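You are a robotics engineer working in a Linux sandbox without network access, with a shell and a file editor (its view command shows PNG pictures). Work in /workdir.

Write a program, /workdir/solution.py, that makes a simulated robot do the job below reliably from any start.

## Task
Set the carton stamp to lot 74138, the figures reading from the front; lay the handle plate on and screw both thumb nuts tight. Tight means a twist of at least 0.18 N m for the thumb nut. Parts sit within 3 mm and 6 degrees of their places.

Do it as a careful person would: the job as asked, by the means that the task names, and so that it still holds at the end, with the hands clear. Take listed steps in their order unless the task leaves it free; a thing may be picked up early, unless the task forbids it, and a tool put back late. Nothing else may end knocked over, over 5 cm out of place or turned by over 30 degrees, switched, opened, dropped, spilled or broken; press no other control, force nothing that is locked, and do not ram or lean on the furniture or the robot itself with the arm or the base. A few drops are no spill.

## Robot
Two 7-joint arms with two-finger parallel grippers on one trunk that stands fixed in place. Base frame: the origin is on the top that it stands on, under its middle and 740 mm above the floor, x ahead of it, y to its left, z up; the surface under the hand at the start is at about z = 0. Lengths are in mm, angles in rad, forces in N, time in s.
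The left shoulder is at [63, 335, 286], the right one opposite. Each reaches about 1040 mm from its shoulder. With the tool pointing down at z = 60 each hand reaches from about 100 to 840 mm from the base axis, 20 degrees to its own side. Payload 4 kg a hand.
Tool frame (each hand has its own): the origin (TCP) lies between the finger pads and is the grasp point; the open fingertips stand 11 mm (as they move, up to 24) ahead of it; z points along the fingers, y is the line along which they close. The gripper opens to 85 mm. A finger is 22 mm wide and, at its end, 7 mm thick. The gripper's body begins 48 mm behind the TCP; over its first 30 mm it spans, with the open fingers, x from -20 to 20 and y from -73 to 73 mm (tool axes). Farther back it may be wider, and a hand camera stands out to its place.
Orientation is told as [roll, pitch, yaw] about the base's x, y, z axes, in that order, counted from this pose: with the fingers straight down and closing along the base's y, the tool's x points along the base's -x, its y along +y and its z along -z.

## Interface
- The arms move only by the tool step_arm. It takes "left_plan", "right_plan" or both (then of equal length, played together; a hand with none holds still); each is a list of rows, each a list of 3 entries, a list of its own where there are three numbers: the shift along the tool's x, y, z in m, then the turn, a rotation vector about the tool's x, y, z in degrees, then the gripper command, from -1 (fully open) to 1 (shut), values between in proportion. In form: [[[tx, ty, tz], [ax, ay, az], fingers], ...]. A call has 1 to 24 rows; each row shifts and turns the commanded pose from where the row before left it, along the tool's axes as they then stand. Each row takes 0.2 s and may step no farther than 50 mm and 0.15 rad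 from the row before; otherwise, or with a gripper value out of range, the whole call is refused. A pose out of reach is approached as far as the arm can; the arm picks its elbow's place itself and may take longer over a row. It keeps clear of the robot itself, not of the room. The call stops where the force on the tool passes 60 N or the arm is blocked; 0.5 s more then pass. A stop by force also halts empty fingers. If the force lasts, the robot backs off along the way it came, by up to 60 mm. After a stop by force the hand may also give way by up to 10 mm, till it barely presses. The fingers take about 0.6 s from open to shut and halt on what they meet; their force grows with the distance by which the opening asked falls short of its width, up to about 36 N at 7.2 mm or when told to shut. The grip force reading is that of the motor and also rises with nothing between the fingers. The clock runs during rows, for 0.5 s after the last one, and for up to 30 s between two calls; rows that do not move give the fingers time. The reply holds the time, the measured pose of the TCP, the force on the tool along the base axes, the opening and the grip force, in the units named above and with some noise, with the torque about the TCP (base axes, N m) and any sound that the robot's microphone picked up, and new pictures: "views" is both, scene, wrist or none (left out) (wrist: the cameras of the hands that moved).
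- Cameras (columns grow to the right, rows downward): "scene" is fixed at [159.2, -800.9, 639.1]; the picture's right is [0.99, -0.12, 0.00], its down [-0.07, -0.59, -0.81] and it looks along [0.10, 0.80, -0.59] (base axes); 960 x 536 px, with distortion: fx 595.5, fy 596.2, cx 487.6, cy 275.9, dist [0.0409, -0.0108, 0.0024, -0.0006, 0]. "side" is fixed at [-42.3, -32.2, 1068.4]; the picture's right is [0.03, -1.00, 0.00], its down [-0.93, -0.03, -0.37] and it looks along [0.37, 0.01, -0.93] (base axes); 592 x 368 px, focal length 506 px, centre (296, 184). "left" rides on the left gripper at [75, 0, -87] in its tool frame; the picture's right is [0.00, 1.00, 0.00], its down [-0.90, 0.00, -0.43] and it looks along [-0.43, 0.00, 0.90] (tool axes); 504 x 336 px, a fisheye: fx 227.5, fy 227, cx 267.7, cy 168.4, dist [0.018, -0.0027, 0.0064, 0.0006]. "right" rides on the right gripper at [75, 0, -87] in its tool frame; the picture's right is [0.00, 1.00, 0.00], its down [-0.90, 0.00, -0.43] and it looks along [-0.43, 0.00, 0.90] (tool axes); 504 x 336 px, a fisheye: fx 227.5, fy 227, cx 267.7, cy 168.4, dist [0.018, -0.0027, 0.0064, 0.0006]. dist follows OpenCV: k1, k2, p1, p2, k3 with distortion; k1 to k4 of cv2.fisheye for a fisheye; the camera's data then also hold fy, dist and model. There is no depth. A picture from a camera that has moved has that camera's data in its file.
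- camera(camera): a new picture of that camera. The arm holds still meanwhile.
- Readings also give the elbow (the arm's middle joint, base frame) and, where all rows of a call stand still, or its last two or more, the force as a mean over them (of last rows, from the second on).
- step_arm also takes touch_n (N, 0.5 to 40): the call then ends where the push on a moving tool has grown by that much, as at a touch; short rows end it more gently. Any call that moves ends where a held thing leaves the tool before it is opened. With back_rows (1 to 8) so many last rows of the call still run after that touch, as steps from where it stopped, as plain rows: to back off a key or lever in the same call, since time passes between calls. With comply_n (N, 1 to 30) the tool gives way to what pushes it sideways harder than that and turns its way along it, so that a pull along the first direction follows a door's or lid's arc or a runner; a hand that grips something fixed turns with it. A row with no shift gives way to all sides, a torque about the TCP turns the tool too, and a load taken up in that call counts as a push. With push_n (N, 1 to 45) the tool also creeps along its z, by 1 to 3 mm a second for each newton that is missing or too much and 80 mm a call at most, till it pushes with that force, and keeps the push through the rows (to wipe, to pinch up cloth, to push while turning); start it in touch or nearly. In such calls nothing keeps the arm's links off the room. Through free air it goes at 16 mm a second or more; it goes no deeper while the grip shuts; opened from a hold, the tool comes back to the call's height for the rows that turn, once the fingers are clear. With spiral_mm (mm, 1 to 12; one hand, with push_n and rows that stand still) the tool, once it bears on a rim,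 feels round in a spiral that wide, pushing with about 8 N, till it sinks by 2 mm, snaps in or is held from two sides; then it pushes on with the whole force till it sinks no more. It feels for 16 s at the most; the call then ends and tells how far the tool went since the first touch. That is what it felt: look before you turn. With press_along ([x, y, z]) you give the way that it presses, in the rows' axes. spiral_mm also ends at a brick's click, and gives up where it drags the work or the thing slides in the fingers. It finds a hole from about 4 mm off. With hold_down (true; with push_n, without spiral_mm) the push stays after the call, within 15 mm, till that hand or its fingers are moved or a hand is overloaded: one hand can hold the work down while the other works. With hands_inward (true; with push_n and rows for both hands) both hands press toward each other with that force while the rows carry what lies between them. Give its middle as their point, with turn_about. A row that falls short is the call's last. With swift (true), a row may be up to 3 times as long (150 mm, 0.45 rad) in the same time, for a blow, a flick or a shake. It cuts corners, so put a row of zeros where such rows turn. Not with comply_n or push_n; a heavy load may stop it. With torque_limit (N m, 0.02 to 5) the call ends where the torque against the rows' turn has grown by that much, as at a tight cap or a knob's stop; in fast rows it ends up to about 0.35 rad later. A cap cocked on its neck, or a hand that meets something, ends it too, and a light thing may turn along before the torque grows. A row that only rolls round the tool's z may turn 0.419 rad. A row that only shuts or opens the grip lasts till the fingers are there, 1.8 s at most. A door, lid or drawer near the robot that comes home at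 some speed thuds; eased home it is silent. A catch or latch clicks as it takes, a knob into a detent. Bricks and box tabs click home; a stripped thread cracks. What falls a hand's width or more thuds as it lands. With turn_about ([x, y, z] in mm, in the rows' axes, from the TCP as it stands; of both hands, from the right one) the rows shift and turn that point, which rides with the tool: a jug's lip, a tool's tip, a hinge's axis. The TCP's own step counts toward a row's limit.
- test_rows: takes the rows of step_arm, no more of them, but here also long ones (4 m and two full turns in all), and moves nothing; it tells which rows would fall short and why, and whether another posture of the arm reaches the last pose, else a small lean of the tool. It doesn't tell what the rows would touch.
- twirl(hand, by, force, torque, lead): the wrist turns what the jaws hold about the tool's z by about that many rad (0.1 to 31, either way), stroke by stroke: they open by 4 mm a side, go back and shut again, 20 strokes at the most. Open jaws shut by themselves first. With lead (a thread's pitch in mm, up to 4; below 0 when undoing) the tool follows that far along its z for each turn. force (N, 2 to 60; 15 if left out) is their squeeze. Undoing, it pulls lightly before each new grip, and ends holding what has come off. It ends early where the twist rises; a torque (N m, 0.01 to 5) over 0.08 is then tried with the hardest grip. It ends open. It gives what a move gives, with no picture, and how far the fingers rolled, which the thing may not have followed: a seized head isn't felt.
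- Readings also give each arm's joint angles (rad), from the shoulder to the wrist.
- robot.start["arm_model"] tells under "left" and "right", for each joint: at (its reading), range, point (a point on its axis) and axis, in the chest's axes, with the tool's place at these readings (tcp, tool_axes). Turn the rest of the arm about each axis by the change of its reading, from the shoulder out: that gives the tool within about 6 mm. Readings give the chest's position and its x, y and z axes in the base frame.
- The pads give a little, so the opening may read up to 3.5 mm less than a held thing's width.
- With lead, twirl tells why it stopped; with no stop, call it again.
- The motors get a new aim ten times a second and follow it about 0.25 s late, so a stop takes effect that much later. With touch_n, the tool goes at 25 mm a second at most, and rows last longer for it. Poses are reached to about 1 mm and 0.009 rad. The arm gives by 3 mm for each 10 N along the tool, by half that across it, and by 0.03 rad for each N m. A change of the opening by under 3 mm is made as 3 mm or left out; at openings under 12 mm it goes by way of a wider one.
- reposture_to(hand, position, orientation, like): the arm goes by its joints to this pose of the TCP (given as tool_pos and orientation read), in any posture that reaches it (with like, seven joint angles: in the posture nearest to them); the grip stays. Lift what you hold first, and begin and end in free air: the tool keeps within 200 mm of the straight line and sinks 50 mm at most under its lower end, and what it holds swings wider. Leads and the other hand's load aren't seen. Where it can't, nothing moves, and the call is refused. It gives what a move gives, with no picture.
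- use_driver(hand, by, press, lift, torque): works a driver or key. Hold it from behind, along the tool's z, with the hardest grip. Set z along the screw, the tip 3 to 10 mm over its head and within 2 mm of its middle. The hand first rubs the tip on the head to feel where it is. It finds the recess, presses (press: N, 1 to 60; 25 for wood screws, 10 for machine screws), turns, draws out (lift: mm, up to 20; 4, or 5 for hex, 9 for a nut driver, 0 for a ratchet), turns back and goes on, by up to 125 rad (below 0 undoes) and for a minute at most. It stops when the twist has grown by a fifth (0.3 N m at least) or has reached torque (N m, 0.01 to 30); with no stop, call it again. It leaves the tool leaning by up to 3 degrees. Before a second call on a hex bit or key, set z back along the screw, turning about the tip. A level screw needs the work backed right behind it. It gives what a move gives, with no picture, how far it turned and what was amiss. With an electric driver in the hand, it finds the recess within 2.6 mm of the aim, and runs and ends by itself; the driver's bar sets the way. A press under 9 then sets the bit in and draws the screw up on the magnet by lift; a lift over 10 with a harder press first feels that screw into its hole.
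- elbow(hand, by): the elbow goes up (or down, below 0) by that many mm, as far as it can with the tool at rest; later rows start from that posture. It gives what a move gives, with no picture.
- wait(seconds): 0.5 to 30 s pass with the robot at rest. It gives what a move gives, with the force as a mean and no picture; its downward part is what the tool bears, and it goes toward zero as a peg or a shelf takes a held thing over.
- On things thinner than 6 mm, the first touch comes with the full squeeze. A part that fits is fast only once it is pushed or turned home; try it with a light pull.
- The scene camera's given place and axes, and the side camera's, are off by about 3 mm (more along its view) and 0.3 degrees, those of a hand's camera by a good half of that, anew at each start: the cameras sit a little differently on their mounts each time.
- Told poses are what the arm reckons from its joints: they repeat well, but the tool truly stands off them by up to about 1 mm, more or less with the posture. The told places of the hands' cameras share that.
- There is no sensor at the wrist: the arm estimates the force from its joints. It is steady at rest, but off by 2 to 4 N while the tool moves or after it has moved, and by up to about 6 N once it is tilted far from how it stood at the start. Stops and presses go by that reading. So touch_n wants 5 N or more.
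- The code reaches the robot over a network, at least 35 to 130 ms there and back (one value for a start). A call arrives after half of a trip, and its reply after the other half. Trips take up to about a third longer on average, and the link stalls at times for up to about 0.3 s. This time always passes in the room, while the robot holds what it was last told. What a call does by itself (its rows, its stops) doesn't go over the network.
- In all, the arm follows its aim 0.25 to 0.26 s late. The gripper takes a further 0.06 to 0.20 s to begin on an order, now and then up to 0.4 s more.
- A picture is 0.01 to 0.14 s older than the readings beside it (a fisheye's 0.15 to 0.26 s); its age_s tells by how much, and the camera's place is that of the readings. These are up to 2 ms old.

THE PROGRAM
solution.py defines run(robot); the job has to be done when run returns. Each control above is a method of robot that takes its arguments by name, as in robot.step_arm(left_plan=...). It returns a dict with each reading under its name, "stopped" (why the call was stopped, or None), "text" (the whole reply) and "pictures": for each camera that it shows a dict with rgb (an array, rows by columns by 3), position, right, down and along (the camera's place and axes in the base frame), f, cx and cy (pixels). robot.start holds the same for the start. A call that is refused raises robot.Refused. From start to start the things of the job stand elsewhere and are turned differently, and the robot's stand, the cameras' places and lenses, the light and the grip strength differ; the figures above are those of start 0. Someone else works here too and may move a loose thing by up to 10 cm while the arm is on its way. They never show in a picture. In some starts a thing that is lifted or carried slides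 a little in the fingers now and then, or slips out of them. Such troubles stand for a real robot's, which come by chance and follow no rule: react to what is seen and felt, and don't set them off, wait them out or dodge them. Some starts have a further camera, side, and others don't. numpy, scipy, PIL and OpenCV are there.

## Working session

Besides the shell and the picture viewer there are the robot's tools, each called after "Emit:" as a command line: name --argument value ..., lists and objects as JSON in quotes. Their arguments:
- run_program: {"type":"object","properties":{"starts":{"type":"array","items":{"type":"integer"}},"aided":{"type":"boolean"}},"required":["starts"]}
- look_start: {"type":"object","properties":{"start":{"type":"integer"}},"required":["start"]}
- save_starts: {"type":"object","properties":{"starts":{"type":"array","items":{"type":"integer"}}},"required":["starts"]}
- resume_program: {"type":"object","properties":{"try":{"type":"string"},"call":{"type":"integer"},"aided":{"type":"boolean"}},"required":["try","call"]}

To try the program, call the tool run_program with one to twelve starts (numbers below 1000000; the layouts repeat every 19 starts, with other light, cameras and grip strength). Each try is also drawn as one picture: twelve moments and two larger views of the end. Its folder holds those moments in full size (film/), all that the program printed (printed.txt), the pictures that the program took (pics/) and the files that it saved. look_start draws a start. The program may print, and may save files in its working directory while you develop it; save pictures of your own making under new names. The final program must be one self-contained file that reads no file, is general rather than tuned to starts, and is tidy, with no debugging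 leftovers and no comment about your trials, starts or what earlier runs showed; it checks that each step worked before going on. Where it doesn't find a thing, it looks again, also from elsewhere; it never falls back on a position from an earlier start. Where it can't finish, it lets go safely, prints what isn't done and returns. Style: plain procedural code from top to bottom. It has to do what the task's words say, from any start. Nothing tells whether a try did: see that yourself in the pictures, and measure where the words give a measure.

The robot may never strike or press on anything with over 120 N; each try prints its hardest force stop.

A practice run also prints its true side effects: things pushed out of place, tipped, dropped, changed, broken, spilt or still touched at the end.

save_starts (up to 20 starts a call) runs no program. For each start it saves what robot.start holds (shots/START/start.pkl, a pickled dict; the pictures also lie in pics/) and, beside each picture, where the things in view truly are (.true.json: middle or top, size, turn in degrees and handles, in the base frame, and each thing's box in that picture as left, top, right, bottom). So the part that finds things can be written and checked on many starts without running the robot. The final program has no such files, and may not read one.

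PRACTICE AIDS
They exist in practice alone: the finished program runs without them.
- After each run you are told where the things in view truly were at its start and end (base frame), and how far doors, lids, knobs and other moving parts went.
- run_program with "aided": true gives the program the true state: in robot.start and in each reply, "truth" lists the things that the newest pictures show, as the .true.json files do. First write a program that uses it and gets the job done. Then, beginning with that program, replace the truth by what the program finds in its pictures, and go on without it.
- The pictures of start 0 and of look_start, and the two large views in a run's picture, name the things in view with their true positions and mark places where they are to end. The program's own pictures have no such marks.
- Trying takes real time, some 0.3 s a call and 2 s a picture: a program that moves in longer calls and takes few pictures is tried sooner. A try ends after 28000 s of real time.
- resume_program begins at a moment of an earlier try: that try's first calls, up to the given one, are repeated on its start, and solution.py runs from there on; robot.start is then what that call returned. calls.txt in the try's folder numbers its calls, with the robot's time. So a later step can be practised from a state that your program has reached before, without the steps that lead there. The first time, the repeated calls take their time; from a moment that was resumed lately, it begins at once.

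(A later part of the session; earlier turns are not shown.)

```bash
cd /workdir; ls; wc -l dev/*.py solution.py; cat mockall.sh; cat story.sh
```

```text
build.sh
dev
dev_old1
dev_old2
dev_old3
dev_old4
ins.sh
mk.py
mockall.sh
moved.py
pics
runs
shots
show2.py
show_truth.py
solution.py
start0
story.sh
t.py
t2.py
v1.png
v2.png
v3.png
v_side0.png
v_side1.png
v_side2.png
v_side3.png
v_side4.png
    42 dev/base.py
    36 dev/bench.py
    11 dev/benchshow.py
    33 dev/cam.py
    33 dev/collect.py
    26 dev/e1.py
    41 dev/e2.py
    44 dev/e3.py
    58 dev/harness.py
    30 dev/mkworlds.py
   118 dev/mock.py
    14 dev/mont.py
    64 dev/off.py
   540 dev/p1_motion.py
   161 dev/p2_camera.py
   223 dev/p3_shapes.py
   326 dev/p4_things.py
   167 dev/p5_seek.py
   244 dev/p6_handle.py
   269 dev/p7_job.py
     8 dev/thaw.py
  1988 solution.py
  4476 total
#!/bin/bash
# usage: mockall.sh list...
cd /workdir; export OMP_NUM_THREADS=1
printf '%s\n' "$@" | xargs -P2 -n1 python dev/mock.py 2>&1 | cut -c1-330
#!/bin/bash
# usage: story.sh RUN [from] [to]  -- the decisions of a run
grep -n "^>>\|^stock\|^staging\|^direct\|REFUSED\|^nut rise\|^plate slope\|^cradle\|^rack\|^board\|^leaflet" runs/$1/debug.txt | awk -F: -v a=${2:-0} -v b=${3:-99999} '$1>=a && $1<=b' | cut -c1-${W:-130} | awk '{k=$0; sub(/^[0-9]+:/,"",k); if(k!=p) print; p=k}'
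```

```bash
cd /workdir; cat dev/p1_motion.py
```

```text
"""Set the carton stamp to its lot number, lay the handle plate on and tighten both thumb nuts.

Lengths are in mm and angles in rad. A pose is a 4 x 4 matrix in the robot's base frame.
"""
import itertools
import re

import cv2
import numpy as np
from scipy import ndimage
from scipy.spatial import ConvexHull
from scipy.spatial.transform import Rotation

LOT = "74138"
HANDS = ("left", "right")
OTHER = {"left": "right", "right": "left"}
X, Y, Z = np.eye(3)
DOWN = np.diag([-1.0, 1.0, -1.0])
FULL_GAP = 85.0
NO_LOAD = np.zeros((0, 4))
REST = [0, -0.25, 0, 0.9, 0, 1.2]  # the first six joints of an idle arm
RAISED = [0, 0.1, 0, 1.45]  # the first four joints of an arm that holds its wrist high over the table
TRAVEL_HEIGHTS = (0, 110, 135, 160, 200, 260, 330)

state = {}  # the robot, its newest readings, and per hand: arm model, aim, finger order, camera mount
world = {}  # what has been seen: fixed furniture as boxes, and the loose things


class Trouble(Exception):
    """A step did not work; the caller looks again and tries anew."""


# ---------------------------------------------------------------- geometry

def unit(v):
    return v / (np.linalg.norm(v, axis=-1, keepdims=True) + 1e-12)


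def rot(vector):
    """Rotation matrices of rotation vectors."""
    vector = np.array(vector, float)
    return Rotation.from_rotvec(vector.reshape(-1, 3)).as_matrix().reshape(vector.shape + (3,))


def rotvec(matrix):
    """Rotation vectors of rotation matrices."""
    return Rotation.from_matrix(matrix.reshape(-1, 3, 3)).as_rotvec().reshape(matrix.shape[:-1])


def about(axis, angle):
    return rot(np.multiply.outer(angle, axis))


def pose(turn=np.eye(3), place=(0, 0, 0)):
    turn, place = np.asarray(turn), np.asarray(place, float)
    result = np.zeros(np.broadcast_shapes(turn.shape[:-2], place.shape[:-1]) + (4, 4))
    result[..., :3, :3], result[..., :3, 3], result[..., 3, 3] = turn, place, 1
    return result


def shift(*place):
    return pose(place=place)


def inverse(frame):
    return np.linalg.inv(frame)


def carry(frame, points):
    """Points given in a frame (or in each of many frames), in the frame's parent."""
    return np.asarray(points, float) @ np.swapaxes(frame[..., :3, :3], -1, -2) + frame[..., None, :3, 3]


def spot(frame, point):
    return frame[..., :3, :3] @ np.asarray(point, float) + frame[..., :3, 3]


def heading(vector):
    return np.arctan2(vector[..., 1], vector[..., 0])


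def lean(frame):
    """Angle between a frame's z and the vertical."""
    return np.arccos(np.clip(frame[..., 2, 2], -1, 1))


def apart(a, b):
    """Distance and angle between two poses."""
    turn = b[..., :3, :3] @ np.swapaxes(a[..., :3, :3], -1, -2)
    angle = np.arccos(np.clip((np.trace(turn, axis1=-2, axis2=-1) - 1) / 2, -1, 1))
    return np.linalg.norm(b[..., :3, 3] - a[..., :3, 3], axis=-1), angle


def glide(a, b, steps, long_way=False):
    """Poses on a straight way from a (left out) to b, turning about the vertical and tilting evenly."""
    turn = b[:3, :3] @ a[:3, :3].T
    quaternion = Rotation.from_matrix(turn).as_quat(canonical=True)
    twist = 2 * np.arctan2(quaternion[2], quaternion[3])
    tilt = rotvec(about(Z, -twist) @ turn)
    if long_way:
        twist -= 2 * np.pi * np.sign(twist)
    share = np.arange(1, steps + 1) / steps
    return pose(about(Z, share * twist) @ about(tilt, share) @ a[:3, :3],
                a[:3, 3] + np.outer(share, b[:3, 3] - a[:3, 3]))


def lifted(frame, height):
    """The pose, raised to that height if it is lower."""
    return shift(0, 0, max(0.0, height - frame[2, 3])) @ frame


# ---------------------------------------------------------------- arm kinematics

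def arm_model(start, hand):
    told = start["arm_model"][hand]
    chest = pose(np.array(start["chest axes"]).T, start["chest position"])
    axes, points = unit(np.array(told["axis"]) @ chest[:3, :3].T), carry(chest, told["point"])
    twists = np.zeros((7, 4, 4))
    twists[:, :3, :3] = np.cross(np.eye(3), axes[:, None])
    twists[:, :3, 3] = np.cross(points, axes)
    tool = chest @ pose(rot(rotvec(np.array(told["tool_axes"]).T)), told["tcp"])
    return dict(at=np.array(told["at"]), range=np.array(told["range"]), axes=axes, points=points,
                twists=twists, tool=tool)


def forward(hand, joints):
    """Tool poses, joint axes and joint points for rows of joint angles."""
    arm = state[hand]["arm"]
    change = (np.atleast_2d(joints) - arm["at"])[..., None, None]
    frame, axes, points = np.tile(np.eye(4), (len(change), 1, 1)), [], []
    for i, twist in enumerate(arm["twists"]):
        axes.append(frame[:, :3, :3] @ arm["axes"][i])
        points.append(spot(frame, arm["points"][i]))
        frame = frame @ (np.eye(4) + np.sin(change[:, i]) * twist + (1 - np.cos(change[:, i])) * twist @ twist)
    return frame @ arm["tool"], np.stack(axes, 1), np.stack(points, 1)


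def converge(hand, joints, goals, rounds):
    """Move rows of joint angles toward their goal poses by the smallest steps, as the arm does."""
    for _ in range(rounds):
        tool, axes, points = forward(hand, joints)
        turn = goals[:, :3, :3] @ np.swapaxes(tool[:, :3, :3], 1, 2)
        error = np.hstack([(goals - tool)[:, :3, 3] / 1000, (turn - np.swapaxes(turn, 1, 2))[:, [2, 0, 1], [1, 2, 0]] / 2])
        rates = np.concatenate([np.cross(axes, tool[:, None, :3, 3] - points) / 1000, axes], 2)
        step = rates @ np.linalg.solve(np.swapaxes(rates, 1, 2) @ rates + 1e-5 * np.eye(6), error[..., None])
        joints = joints + np.clip(step[..., 0], -0.5, 0.5)
    return joints


def euler_zyz(turn, branch):
    first = np.arctan2(branch * turn[:, 1, 2], branch * turn[:, 0, 2])
    second = branch * np.arccos(np.clip(turn[:, 2, 2], -1, 1))
    return np.stack([first, second, np.arctan2(branch * turn[:, 2, 1], -branch * turn[:, 2, 0])], 1)


def wrist_span(hand, goals):
    """The way from the shoulder to the wrist for tool poses, and the lengths of upper arm and forearm."""
    tool, _, points = forward(hand, np.zeros(7))
    shoulder, elbow, wrist = points[0, [1, 3, 5]]
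    span = goals[..., :3, 3] - goals[..., :3, 2] * (tool[0, 2, 3] - wrist[2]) - shoulder
    return span, elbow[2] - shoulder[2], wrist[2] - elbow[2]


def in_reach(hand, goals):
    """A quick test that the elbow need be neither folded up nor stretched out."""
    span, upper, fore = wrist_span(hand, goals)
    length = np.linalg.norm(span, axis=-1)
    bend = np.arccos(np.clip((length ** 2 - upper ** 2 - fore ** 2) / (2 * upper * fore), -1, 1))
    return (bend > 0.62) & (bend < state[hand]["arm"]["range"][3, 1] - 0.04)


def postures(hand, goals):
    """Several elbow-up postures for each of the tool poses: an array of goals x postures x 7."""
    straight, axes, _ = forward(hand, np.zeros(7))
    signs = np.sign(axes[0].sum(1))
    span, upper, fore = wrist_span(hand, goals)
    length = np.linalg.norm(span, axis=1)
    bend = np.arccos(np.clip((length ** 2 - upper ** 2 - fore ** 2) / (2 * upper * fore), -0.95, 0.99))
    rise = np.arctan2(fore * np.sin(bend), upper + fore * np.cos(bend))
    plane = about(Z, heading(span)) @ about(Y, np.arccos(span[:, 2] / length) - rise)
    found = []
    for swivel, branch in itertools.product((0.02, -0.35, 0.35), (1, -1)):
        shoulder = rot(unit(span) * swivel) @ plane
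        one, two = euler_zyz(shoulder, 1), euler_zyz(shoulder, -1)
        first = np.where((np.abs(one).sum(1) < np.abs(two).sum(1))[:, None], one, two)
        wrist = np.swapaxes(shoulder @ about(Y, bend), 1, 2) @ goals[:, :3, :3] @ straight[0, :3, :3].T
        found.append(np.column_stack([first, bend, euler_zyz(wrist, branch)]) * signs)
    joints = converge(hand, np.stack(found, 1).reshape(-1, 7), np.repeat(goals, len(found), 0), 4)
    return ((joints + np.pi) % (2 * np.pi) - np.pi).reshape(len(goals), -1, 7)


def leeway(hand, joints):
    """How far each joint is from the nearer end of its range."""
    low, high = state[hand]["arm"]["range"].T
    return np.minimum(joints - low, high - joints)


def trace(hand, joints, paths):
    """Follow each path from its row of joint angles: how far the joints stay from their ends, and the last angles.

    A joint that starts at its end counts as being a little way off it."""
    margin, passed, credit = np.full(len(joints), 0.5), [joints], np.maximum(0.07 - leeway(hand, joints), 0)
    for goals in np.swapaxes(paths, 0, 1):
        before, joints = joints, converge(hand, joints, goals, 2)
        distance, angle = apart(forward(hand, joints)[0], goals)
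        margin = np.minimum(margin, (leeway(hand, joints) + credit).min(1))
        margin[(distance > 2) | (angle > 0.02) | (np.abs(joints - before).max(1) > 0.9)] = -1
        passed.append(joints)
    gaps = arm_clearance(hand, np.vstack(passed)).reshape(len(passed), -1)
    margin[(gaps < np.minimum(gaps[0] - 5 + np.arange(len(passed))[:, None], 10)).any(0)] = -1
    return margin, joints


# ---------------------------------------------------------------- keeping clear

def box(frame, centre, size):
    return frame @ shift(*centre), np.array(size, float) / 2


def box_distance(points, frame, half):
    beyond = np.abs((points - frame[:3, 3]) @ frame[:3, :3]) - half
    return np.linalg.norm(np.maximum(beyond, 0), axis=-1) + np.minimum(beyond.max(-1), 0)


def clearance(spheres, boxes):
    """For sets of spheres (x, y, z, radius), the least gap to the table and the boxes, counted up to 30 mm."""
    flat = spheres.reshape(-1, 4)
    gaps = np.minimum(flat[:, 2] - flat[:, 3], 30.0)
    x, y, z, reach = np.ascontiguousarray(flat.T) + np.array([[0], [0], [0], [30.0]])
    for frame, half in boxes:
        extent = np.abs(frame[:3, :3]) @ half
        near = np.flatnonzero((z - reach < frame[2, 3] + extent[2]) & (np.abs(y - frame[1, 3]) - reach < extent[1]))
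        near = near[np.abs(x[near] - frame[0, 3]) - reach[near] < extent[0]]
        gaps[near] = np.minimum(gaps[near], box_distance(flat[near, :3], frame, half) - flat[near, 3])
    return gaps.reshape(spheres.shape[:-1]).min(-1)


def moved_spheres(frames, spheres):
    points = carry(frames, spheres[:, :3])
    return np.concatenate([points, np.broadcast_to(spheres[:, 3:], points.shape[:-1] + (1,))], -1)


def fingertip(gap):
    """How far the fingertips stand ahead of the TCP at that opening."""
    return np.sqrt(57.2 ** 2 - (gap / 2 - 4.9) ** 2) - 32.3


def hand_spheres(gap):
    """The hand and wrist as spheres in the tool frame; all but the fingers have some room to spare."""
    tip, pad = fingertip(gap), gap / 2
    knee, hip = np.array([pad + 19, tip - 47]), np.array([66 + gap / 20, -57 - gap / 3])
    half = [(x, pad + y, tip - z, 0) for x in (-11, -4, 4, 11) for y, z in ((0, 0), (7, 0), (13, 6))]
    half += [(x, pad + y, tip - z, 0) for x in (-11, 11) for y in (0, 13) for z in (9, 18, 27, 36)]
    half += [(x, *(knee + share * (hip - knee)), 14) for x in (-8, 8) for share in (0, 0.33, 0.67, 1)]
    half += [(x, pad + 6, tip - 47, 9) for x in (-12, 12)]
    half += [(0, 12, -68, 22), (0, 26, -85, 24), (-43, 9, -90, 18), (-43, 9, -108, 18), (78, 6, -90, 24),
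             (58, 28, -152, 28)]
    spheres = half + [(x, -y, z, r) for x, y, z, r in half]
    spheres += [(52, 0, -108, 16), (62, 0, -152, 28), (0, 0, -118, 48), (0, 0, -155, 50), (0, 0, -200, 54),
                (0, 0, -255, 56), (0, 0, -310, 60)]
    return np.array(spheres, float)


def bar(a, b, width):
    """A box along the line from a to b."""
    along = unit(b - a)
    side = unit(np.cross(along, [0.01, 1, 0.02]))
    return box(pose(np.column_stack([side, np.cross(along, side), along]), (a + b) / 2), (0, 0, 0),
               (width, width, np.linalg.norm(b - a)))


def stand_boxes():
    return [box(np.eye(4), (-10, 0, 55), (190, 100, 110)), bar(100 * Z, np.array([-160.0, 0, 700]), 70)]


def column_boxes(hand):
    """The round column that carries an arm, with the shoulder on top."""
    foot = state[hand]["arm"]["points"][0] * [1, 1, 0]
    return [box(pose(about(Z, i * np.pi / 4), foot), (0, 0, 170), (98, 41, 340)) for i in range(4)] + [box(shift(*foot), (0, 0, 285), (98, 130, 110))]


def arm_boxes(hand, joints=None):
    """The column, upper arm, forearm and hand of an arm, as it stands or in a given posture."""
    tool, _, points = forward(hand, joints_of(hand) if joints is None else joints)
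    chain = [points[0, 1] + 50 * Z, points[0, 3], points[0, 5], tool[0, :3, 3]]
    return column_boxes(hand) + [bar(a, b, 104) for a, b in zip(chain, chain[1:])]


def fixed_boxes(hand):
    """The tall things that the whole arm has to keep off: walls, leaflet, the stand and the other arm.

    An arm leaves its rest only after the other one has gone to rest."""
    return world["tall"] + stand_boxes() + arm_boxes(OTHER[hand], REST + [0] if resting(hand) else None)


def obstacles(hand, but=()):
    """Everything that a hand has to keep off, as boxes."""
    return fixed_boxes(hand) + column_boxes(hand) + boxes_of(but)


def arm_clearance(hand, joints):
    """How far elbow, forearm and wrist keep off the tall things, for rows of joint angles."""
    points = forward(hand, joints)[2]
    centres = points[:, None, 3] + np.linspace(0, 1, 4)[:, None] * (points[:, None, 5] - points[:, None, 3])
    return clearance(np.concatenate([centres, np.full(centres.shape[:2] + (1,), 58.0)], 2), fixed_boxes(hand))


def hand_clearance(frames, gap, boxes, load=NO_LOAD):
    return clearance(moved_spheres(frames, np.vstack([hand_spheres(gap), load])), boxes)


# ---------------------------------------------------------------- moving

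def joints_of(hand):
    return np.array(state["readings"][hand + "_joint angles"])


def tool_of(hand):
    readings = state["readings"]
    return pose(Rotation.from_euler("xyz", readings[hand + "_orientation"]).as_matrix() @ DOWN, readings[hand + "_tool_pos"])


def gap_of(hand):
    return state["readings"][hand + "_finger_gap"]


def note(hand, reply, aim=None):
    """Keep a reply's readings, and the pose that the hand is now told to hold."""
    state["readings"] = reply
    state[hand]["aim"] = tool_of(hand)
    if aim is not None and not reply["stopped"]:
        distance, angle = apart(aim, tool_of(hand))
        if distance < 4 and angle < 0.04:
            state[hand]["aim"] = aim
    return reply


def rows_along(hand, path, stride):
    """Rows of step_arm that lead through the poses, and the pose after each row."""
    rows, reached, here = [], [], state[hand]["aim"]
    for goal in path:
        distance, angle = apart(here, goal)
        for there in glide(here, goal, max(1, int(np.ceil(max(distance / stride, angle / 0.14))))):
            step = inverse(here) @ there
            rows.append([(step[:3, 3] / 1000).tolist(), np.degrees(rotvec(step[:3, :3])).tolist(), state[hand]["grip"]])
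            reached.append(there)
            here = there
    return rows, reached


def follow(hand, path, stride=45.0, **options):
    """Lead the tool through the poses; returns why it stopped early, or None."""
    rows, reached = rows_along(hand, path, stride)
    for first in range(0, len(rows), 24):
        reply = state["robot"].step_arm(**{hand + "_plan": rows[first:first + 24]}, **options)
        if note(hand, reply, reached[first:first + 24][-1])["stopped"]:
            return reply["stopped"]
    return None


def move(hand, path, stride=45.0):
    """Lead the tool through free air."""
    stopped = follow(hand, path, stride)
    if not stopped and apart(tool_of(hand), path[-1])[0] > 4:
        note(hand, state["robot"].wait(seconds=1), path[-1])
    if stopped or apart(tool_of(hand), path[-1])[0] > 8:
        raise Trouble(f"the {hand} hand did not get where it was sent ({stopped})")


def steered(hand, goal):
    """The pose to aim at for a near goal, allowing for how far the tool now stands off its aim."""
    return state[hand]["aim"] @ inverse(tool_of(hand)) @ goal


def fingers(hand, gap):
    state[hand]["grip"] = float(np.clip(1 - 2 * gap / FULL_GAP, -1, 1))
    follow(hand, [state[hand]["aim"]])


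def reachable(hand, path):
    """Ask the robot whether it can follow the poses from where it stands."""
    rows, here = [], state[hand]["aim"]
    for there in path[np.unique(np.linspace(0, len(path) - 1, 24).round().astype(int))]:
        step = inverse(here) @ there
        rows.append([(step[:3, 3] / 1000).tolist(), np.degrees(rotvec(step[:3, :3])).tolist(), state[hand]["grip"]])
        here = there
    return "fall short" not in state["robot"].test_rows(**{hand + "_plan": rows})["text"]


def route(corners, long_way=False, stride=45.0, turn=0.13):
    """Closely spaced poses through the corners, the first left out."""
    legs = []
    for a, b in zip(corners, corners[1:]):
        distance, angle = apart(a, b)
        turning = long_way and angle > 0.8
        steps = int(np.ceil(max(distance / stride, (2 * np.pi - angle if turning else angle) / turn)))
        legs += list(glide(a, b, steps, turning)) if distance > 0.01 or angle > 1e-4 else []
    return np.array(legs or [corners[-1]])


def swing_is_clear(hand, start, end):
    """Whether the arm keeps well off everything when its joints go straight from one posture to another."""
    joints = np.linspace(start, end, 60)
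    tools = forward(hand, joints)[0]
    gaps = np.minimum(hand_clearance(tools, FULL_GAP, obstacles(hand)), arm_clearance(hand, joints) + 5)
    return (gaps > np.minimum(gaps[0] - 3 + np.arange(len(gaps)), 20)).all() and tools[:, 2, 3].min() > 130


def swing(hand, joints):
    """Move the joints straight to a posture, by halves if the tool would stray far from a straight line."""
    start, half, goal = forward(hand, np.linspace(joints_of(hand), joints, 3))[0]
    if np.linalg.norm((start + goal - 2 * half)[:3, 3]) > 300:
        return swing(hand, (joints_of(hand) + joints) / 2) and swing(hand, joints)
    angles = Rotation.from_matrix(goal[:3, :3] @ DOWN).as_euler("xyz")
    try:
        reply = state["robot"].reposture_to(hand=hand, position=goal[:3, 3].tolist(), orientation=angles.tolist(),
                                            like=[float(angle) for angle in joints])
    except state["robot"].Refused:
        return False
    return not note(hand, reply, goal)["stopped"] and np.abs(joints_of(hand) - joints).max() < 0.5


def bowed(hand, path):
    """The path, pushed outward where the wrist would pass too near the arm's own column."""
    span = wrist_span(hand, path)[0] * [1, 1, 0]
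    radius = np.linalg.norm(span, axis=1)
    push = np.maximum(np.minimum(np.linspace(radius[0], radius[-1], len(path)), 300) - radius, 0)
    return pose(place=unit(span) * push[:, None]) @ path


def keeps_clear(hand, way):
    """Whether the hand and its load keep well off everything on a way; only over its two ends may they be as near as there."""
    way = np.concatenate([way[:1], route(way, stride=10, turn=0.06)])
    gaps = hand_clearance(way, gap_of(hand), obstacles(hand), state[hand]["load"])
    gone = np.r_[0, np.cumsum(np.linalg.norm(np.diff(way[:, :2, 3], axis=0), axis=1) + 60 * apart(way[:-1], way[1:])[1])]
    least = np.minimum(gaps[0] + 0.12 * gone, max(gaps[-1], 2) + 0.12 * (gone[-1] - gone))
    return bool((gaps > np.minimum(least - 1.5, 18)).all())


def retreats(hand, joints):
    """Postures in the free air that the arm can take from a posture, each with the way there."""
    here, eased = forward(hand, [joints, np.r_[joints[:6], np.clip(joints[6], -2.6, 2.6)]])[0]
    if here[2, 3] > 600:
        return [(joints, here[None])]
    inward, found = (state[hand]["arm"]["points"][0] * [0, 0.3, 0] + 340 * X - here[:3, 3]) * [1, 1, 0], []
    for height, share in ((170, 0), (260, 0), (200, 0.25), (260, 0.5), (330, 1)):
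        way = np.concatenate([[here], route([here, lifted(here, 110), shift(*share * inward) @ lifted(eased, height)])])
        margin, after = trace(hand, joints[None], way[None])
        if margin[0] > 0 and keeps_clear(hand, way):
            found.append((after[0], way[1:]))
    return found


def swings_to(hand, joints, first):
    """A retreat and the postures to swing through from there to that of another retreat, trying one kind of detour first."""
    pairs = list(itertools.product(retreats(hand, joints_of(hand)), retreats(hand, joints)))
    for detour, ((start, way), (end, _)) in itertools.product(np.roll(range(4), -first), pairs):
        between = [[], [np.r_[RAISED, 0, 1.3, (start[6] + end[6]) / 2]], [np.r_[RAISED, start[4:]], np.r_[RAISED, end[4:]]],
                   [np.r_[REST[:4], start[4:]], np.r_[REST[:4], end[4:]]]][detour]
        stops = [start, *between, end]
        if all(swing_is_clear(hand, a, b) for a, b in zip(stops, stops[1:])):
            return way, stops[1:]
    raise Trouble(f"the {hand} arm finds no way to another posture")


def repose(hand, joints):
    """Take another posture by way of the free air above the table."""
    for first in range(4):
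        way, stops = swings_to(hand, joints, first)
        if apart(way[-1], state[hand]["aim"])[0] > 10:
            move(hand, way)
        if all(swing(hand, stop) for stop in stops):
            return
    raise Trouble(f"the {hand} arm does not swing to another posture")


def resting(hand):
    return np.abs(joints_of(hand)[:6] - REST).max() < 0.25


def rest(hand):
    """Fold an idle arm up high, out of the other one's way."""
    if not resting(hand):
        choices = np.array([REST + [roll] for roll in (np.clip(joints_of(hand)[6], -2, 2), 0, 1.5, -1.5)])
        gaps = hand_clearance(forward(hand, choices)[0], FULL_GAP, obstacles(hand))
        repose(hand, choices[gaps.argmax()])


def way_to(hand, path):
    """A clear way to the first pose of a path, after which the arm can follow the path; None if there is none."""
    here = state[hand]["aim"]
    for long_way, height in itertools.product((False, True), TRAVEL_HEIGHTS):
        up, over = lifted(here, height), lifted(path[0], height)
        across = bowed(hand, np.concatenate([[up], route([up, over], long_way)]))
        way = np.concatenate([[here], route([here, up]), across[1:], route([over, path[0]])])
        way = way[np.r_[True, np.hypot(*apart(way[:-1], way[1:])) > 1e-3]]
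        whole = np.concatenate([way, route(path)])
        if keeps_clear(hand, way) and trace(hand, joints_of(hand)[None], whole[None])[0][0] > 0.03 and reachable(hand, whole):
            return way[min(1, len(way) - 1):]
    return None


def go(hand, path, joints, gap):
    """Bring the empty hand to the first pose of a path, in a posture from which the whole path can be followed.

    The fingers travel at the narrower of their present opening and the one wanted there."""
    if gap < gap_of(hand) - 3:
        fingers(hand, gap)
    way = None if resting(hand) else way_to(hand, path)
    if way is None:
        repose(hand, joints)
        way = way_to(hand, path)
    if way is None:
        raise Trouble(f"the {hand} arm cannot follow its path")
    move(hand, way)
    if gap > gap_of(hand) + 1:
        fingers(hand, gap)


def best_path(hand, paths, costs):
    """Of equally long paths, the cheapest that the arm can follow: its cost, its index and a posture to begin in."""
    joints = postures(hand, paths[:, 0])
    count = joints.shape[1]
    margin, last = trace(hand, joints.reshape(-1, 7), np.repeat(paths, count, 0))
    margin[arm_clearance(hand, joints.reshape(-1, 7)) < 15] = -1
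    margin = np.minimum(margin.reshape(-1, count), leeway(hand, joints).min(2))
    most = np.maximum(np.abs(joints), np.abs(last.reshape(joints.shape)))
    effort = np.abs(joints - joints_of(hand))[..., [0, 2, 4, 6]].max(2) * 0.3 + most[..., [2, 4]] @ [0.1, 0.4]
    total = np.where(margin > 0.05, np.asarray(costs)[:, None] + effort + 4 * np.maximum(0.25 - margin, 0), np.inf)
    index, variant = np.unravel_index(total.argmin(), total.shape)
    return total[index, variant] + 1.5 * resting(hand), index, joints[index, variant]


def begin(robot):
    state.update(robot=robot, readings=robot.start, random=np.random.default_rng(0), surveys=0)
    world.update(tall=[], low=[], clutter=[], things=[], views=[], moved=False)
    for hand in HANDS:
        state[hand] = dict(arm=arm_model(robot.start, hand), aim=tool_of(hand), grip=-1.0, thing=None, load=NO_LOAD, mount=NOMINAL_MOUNT)
```

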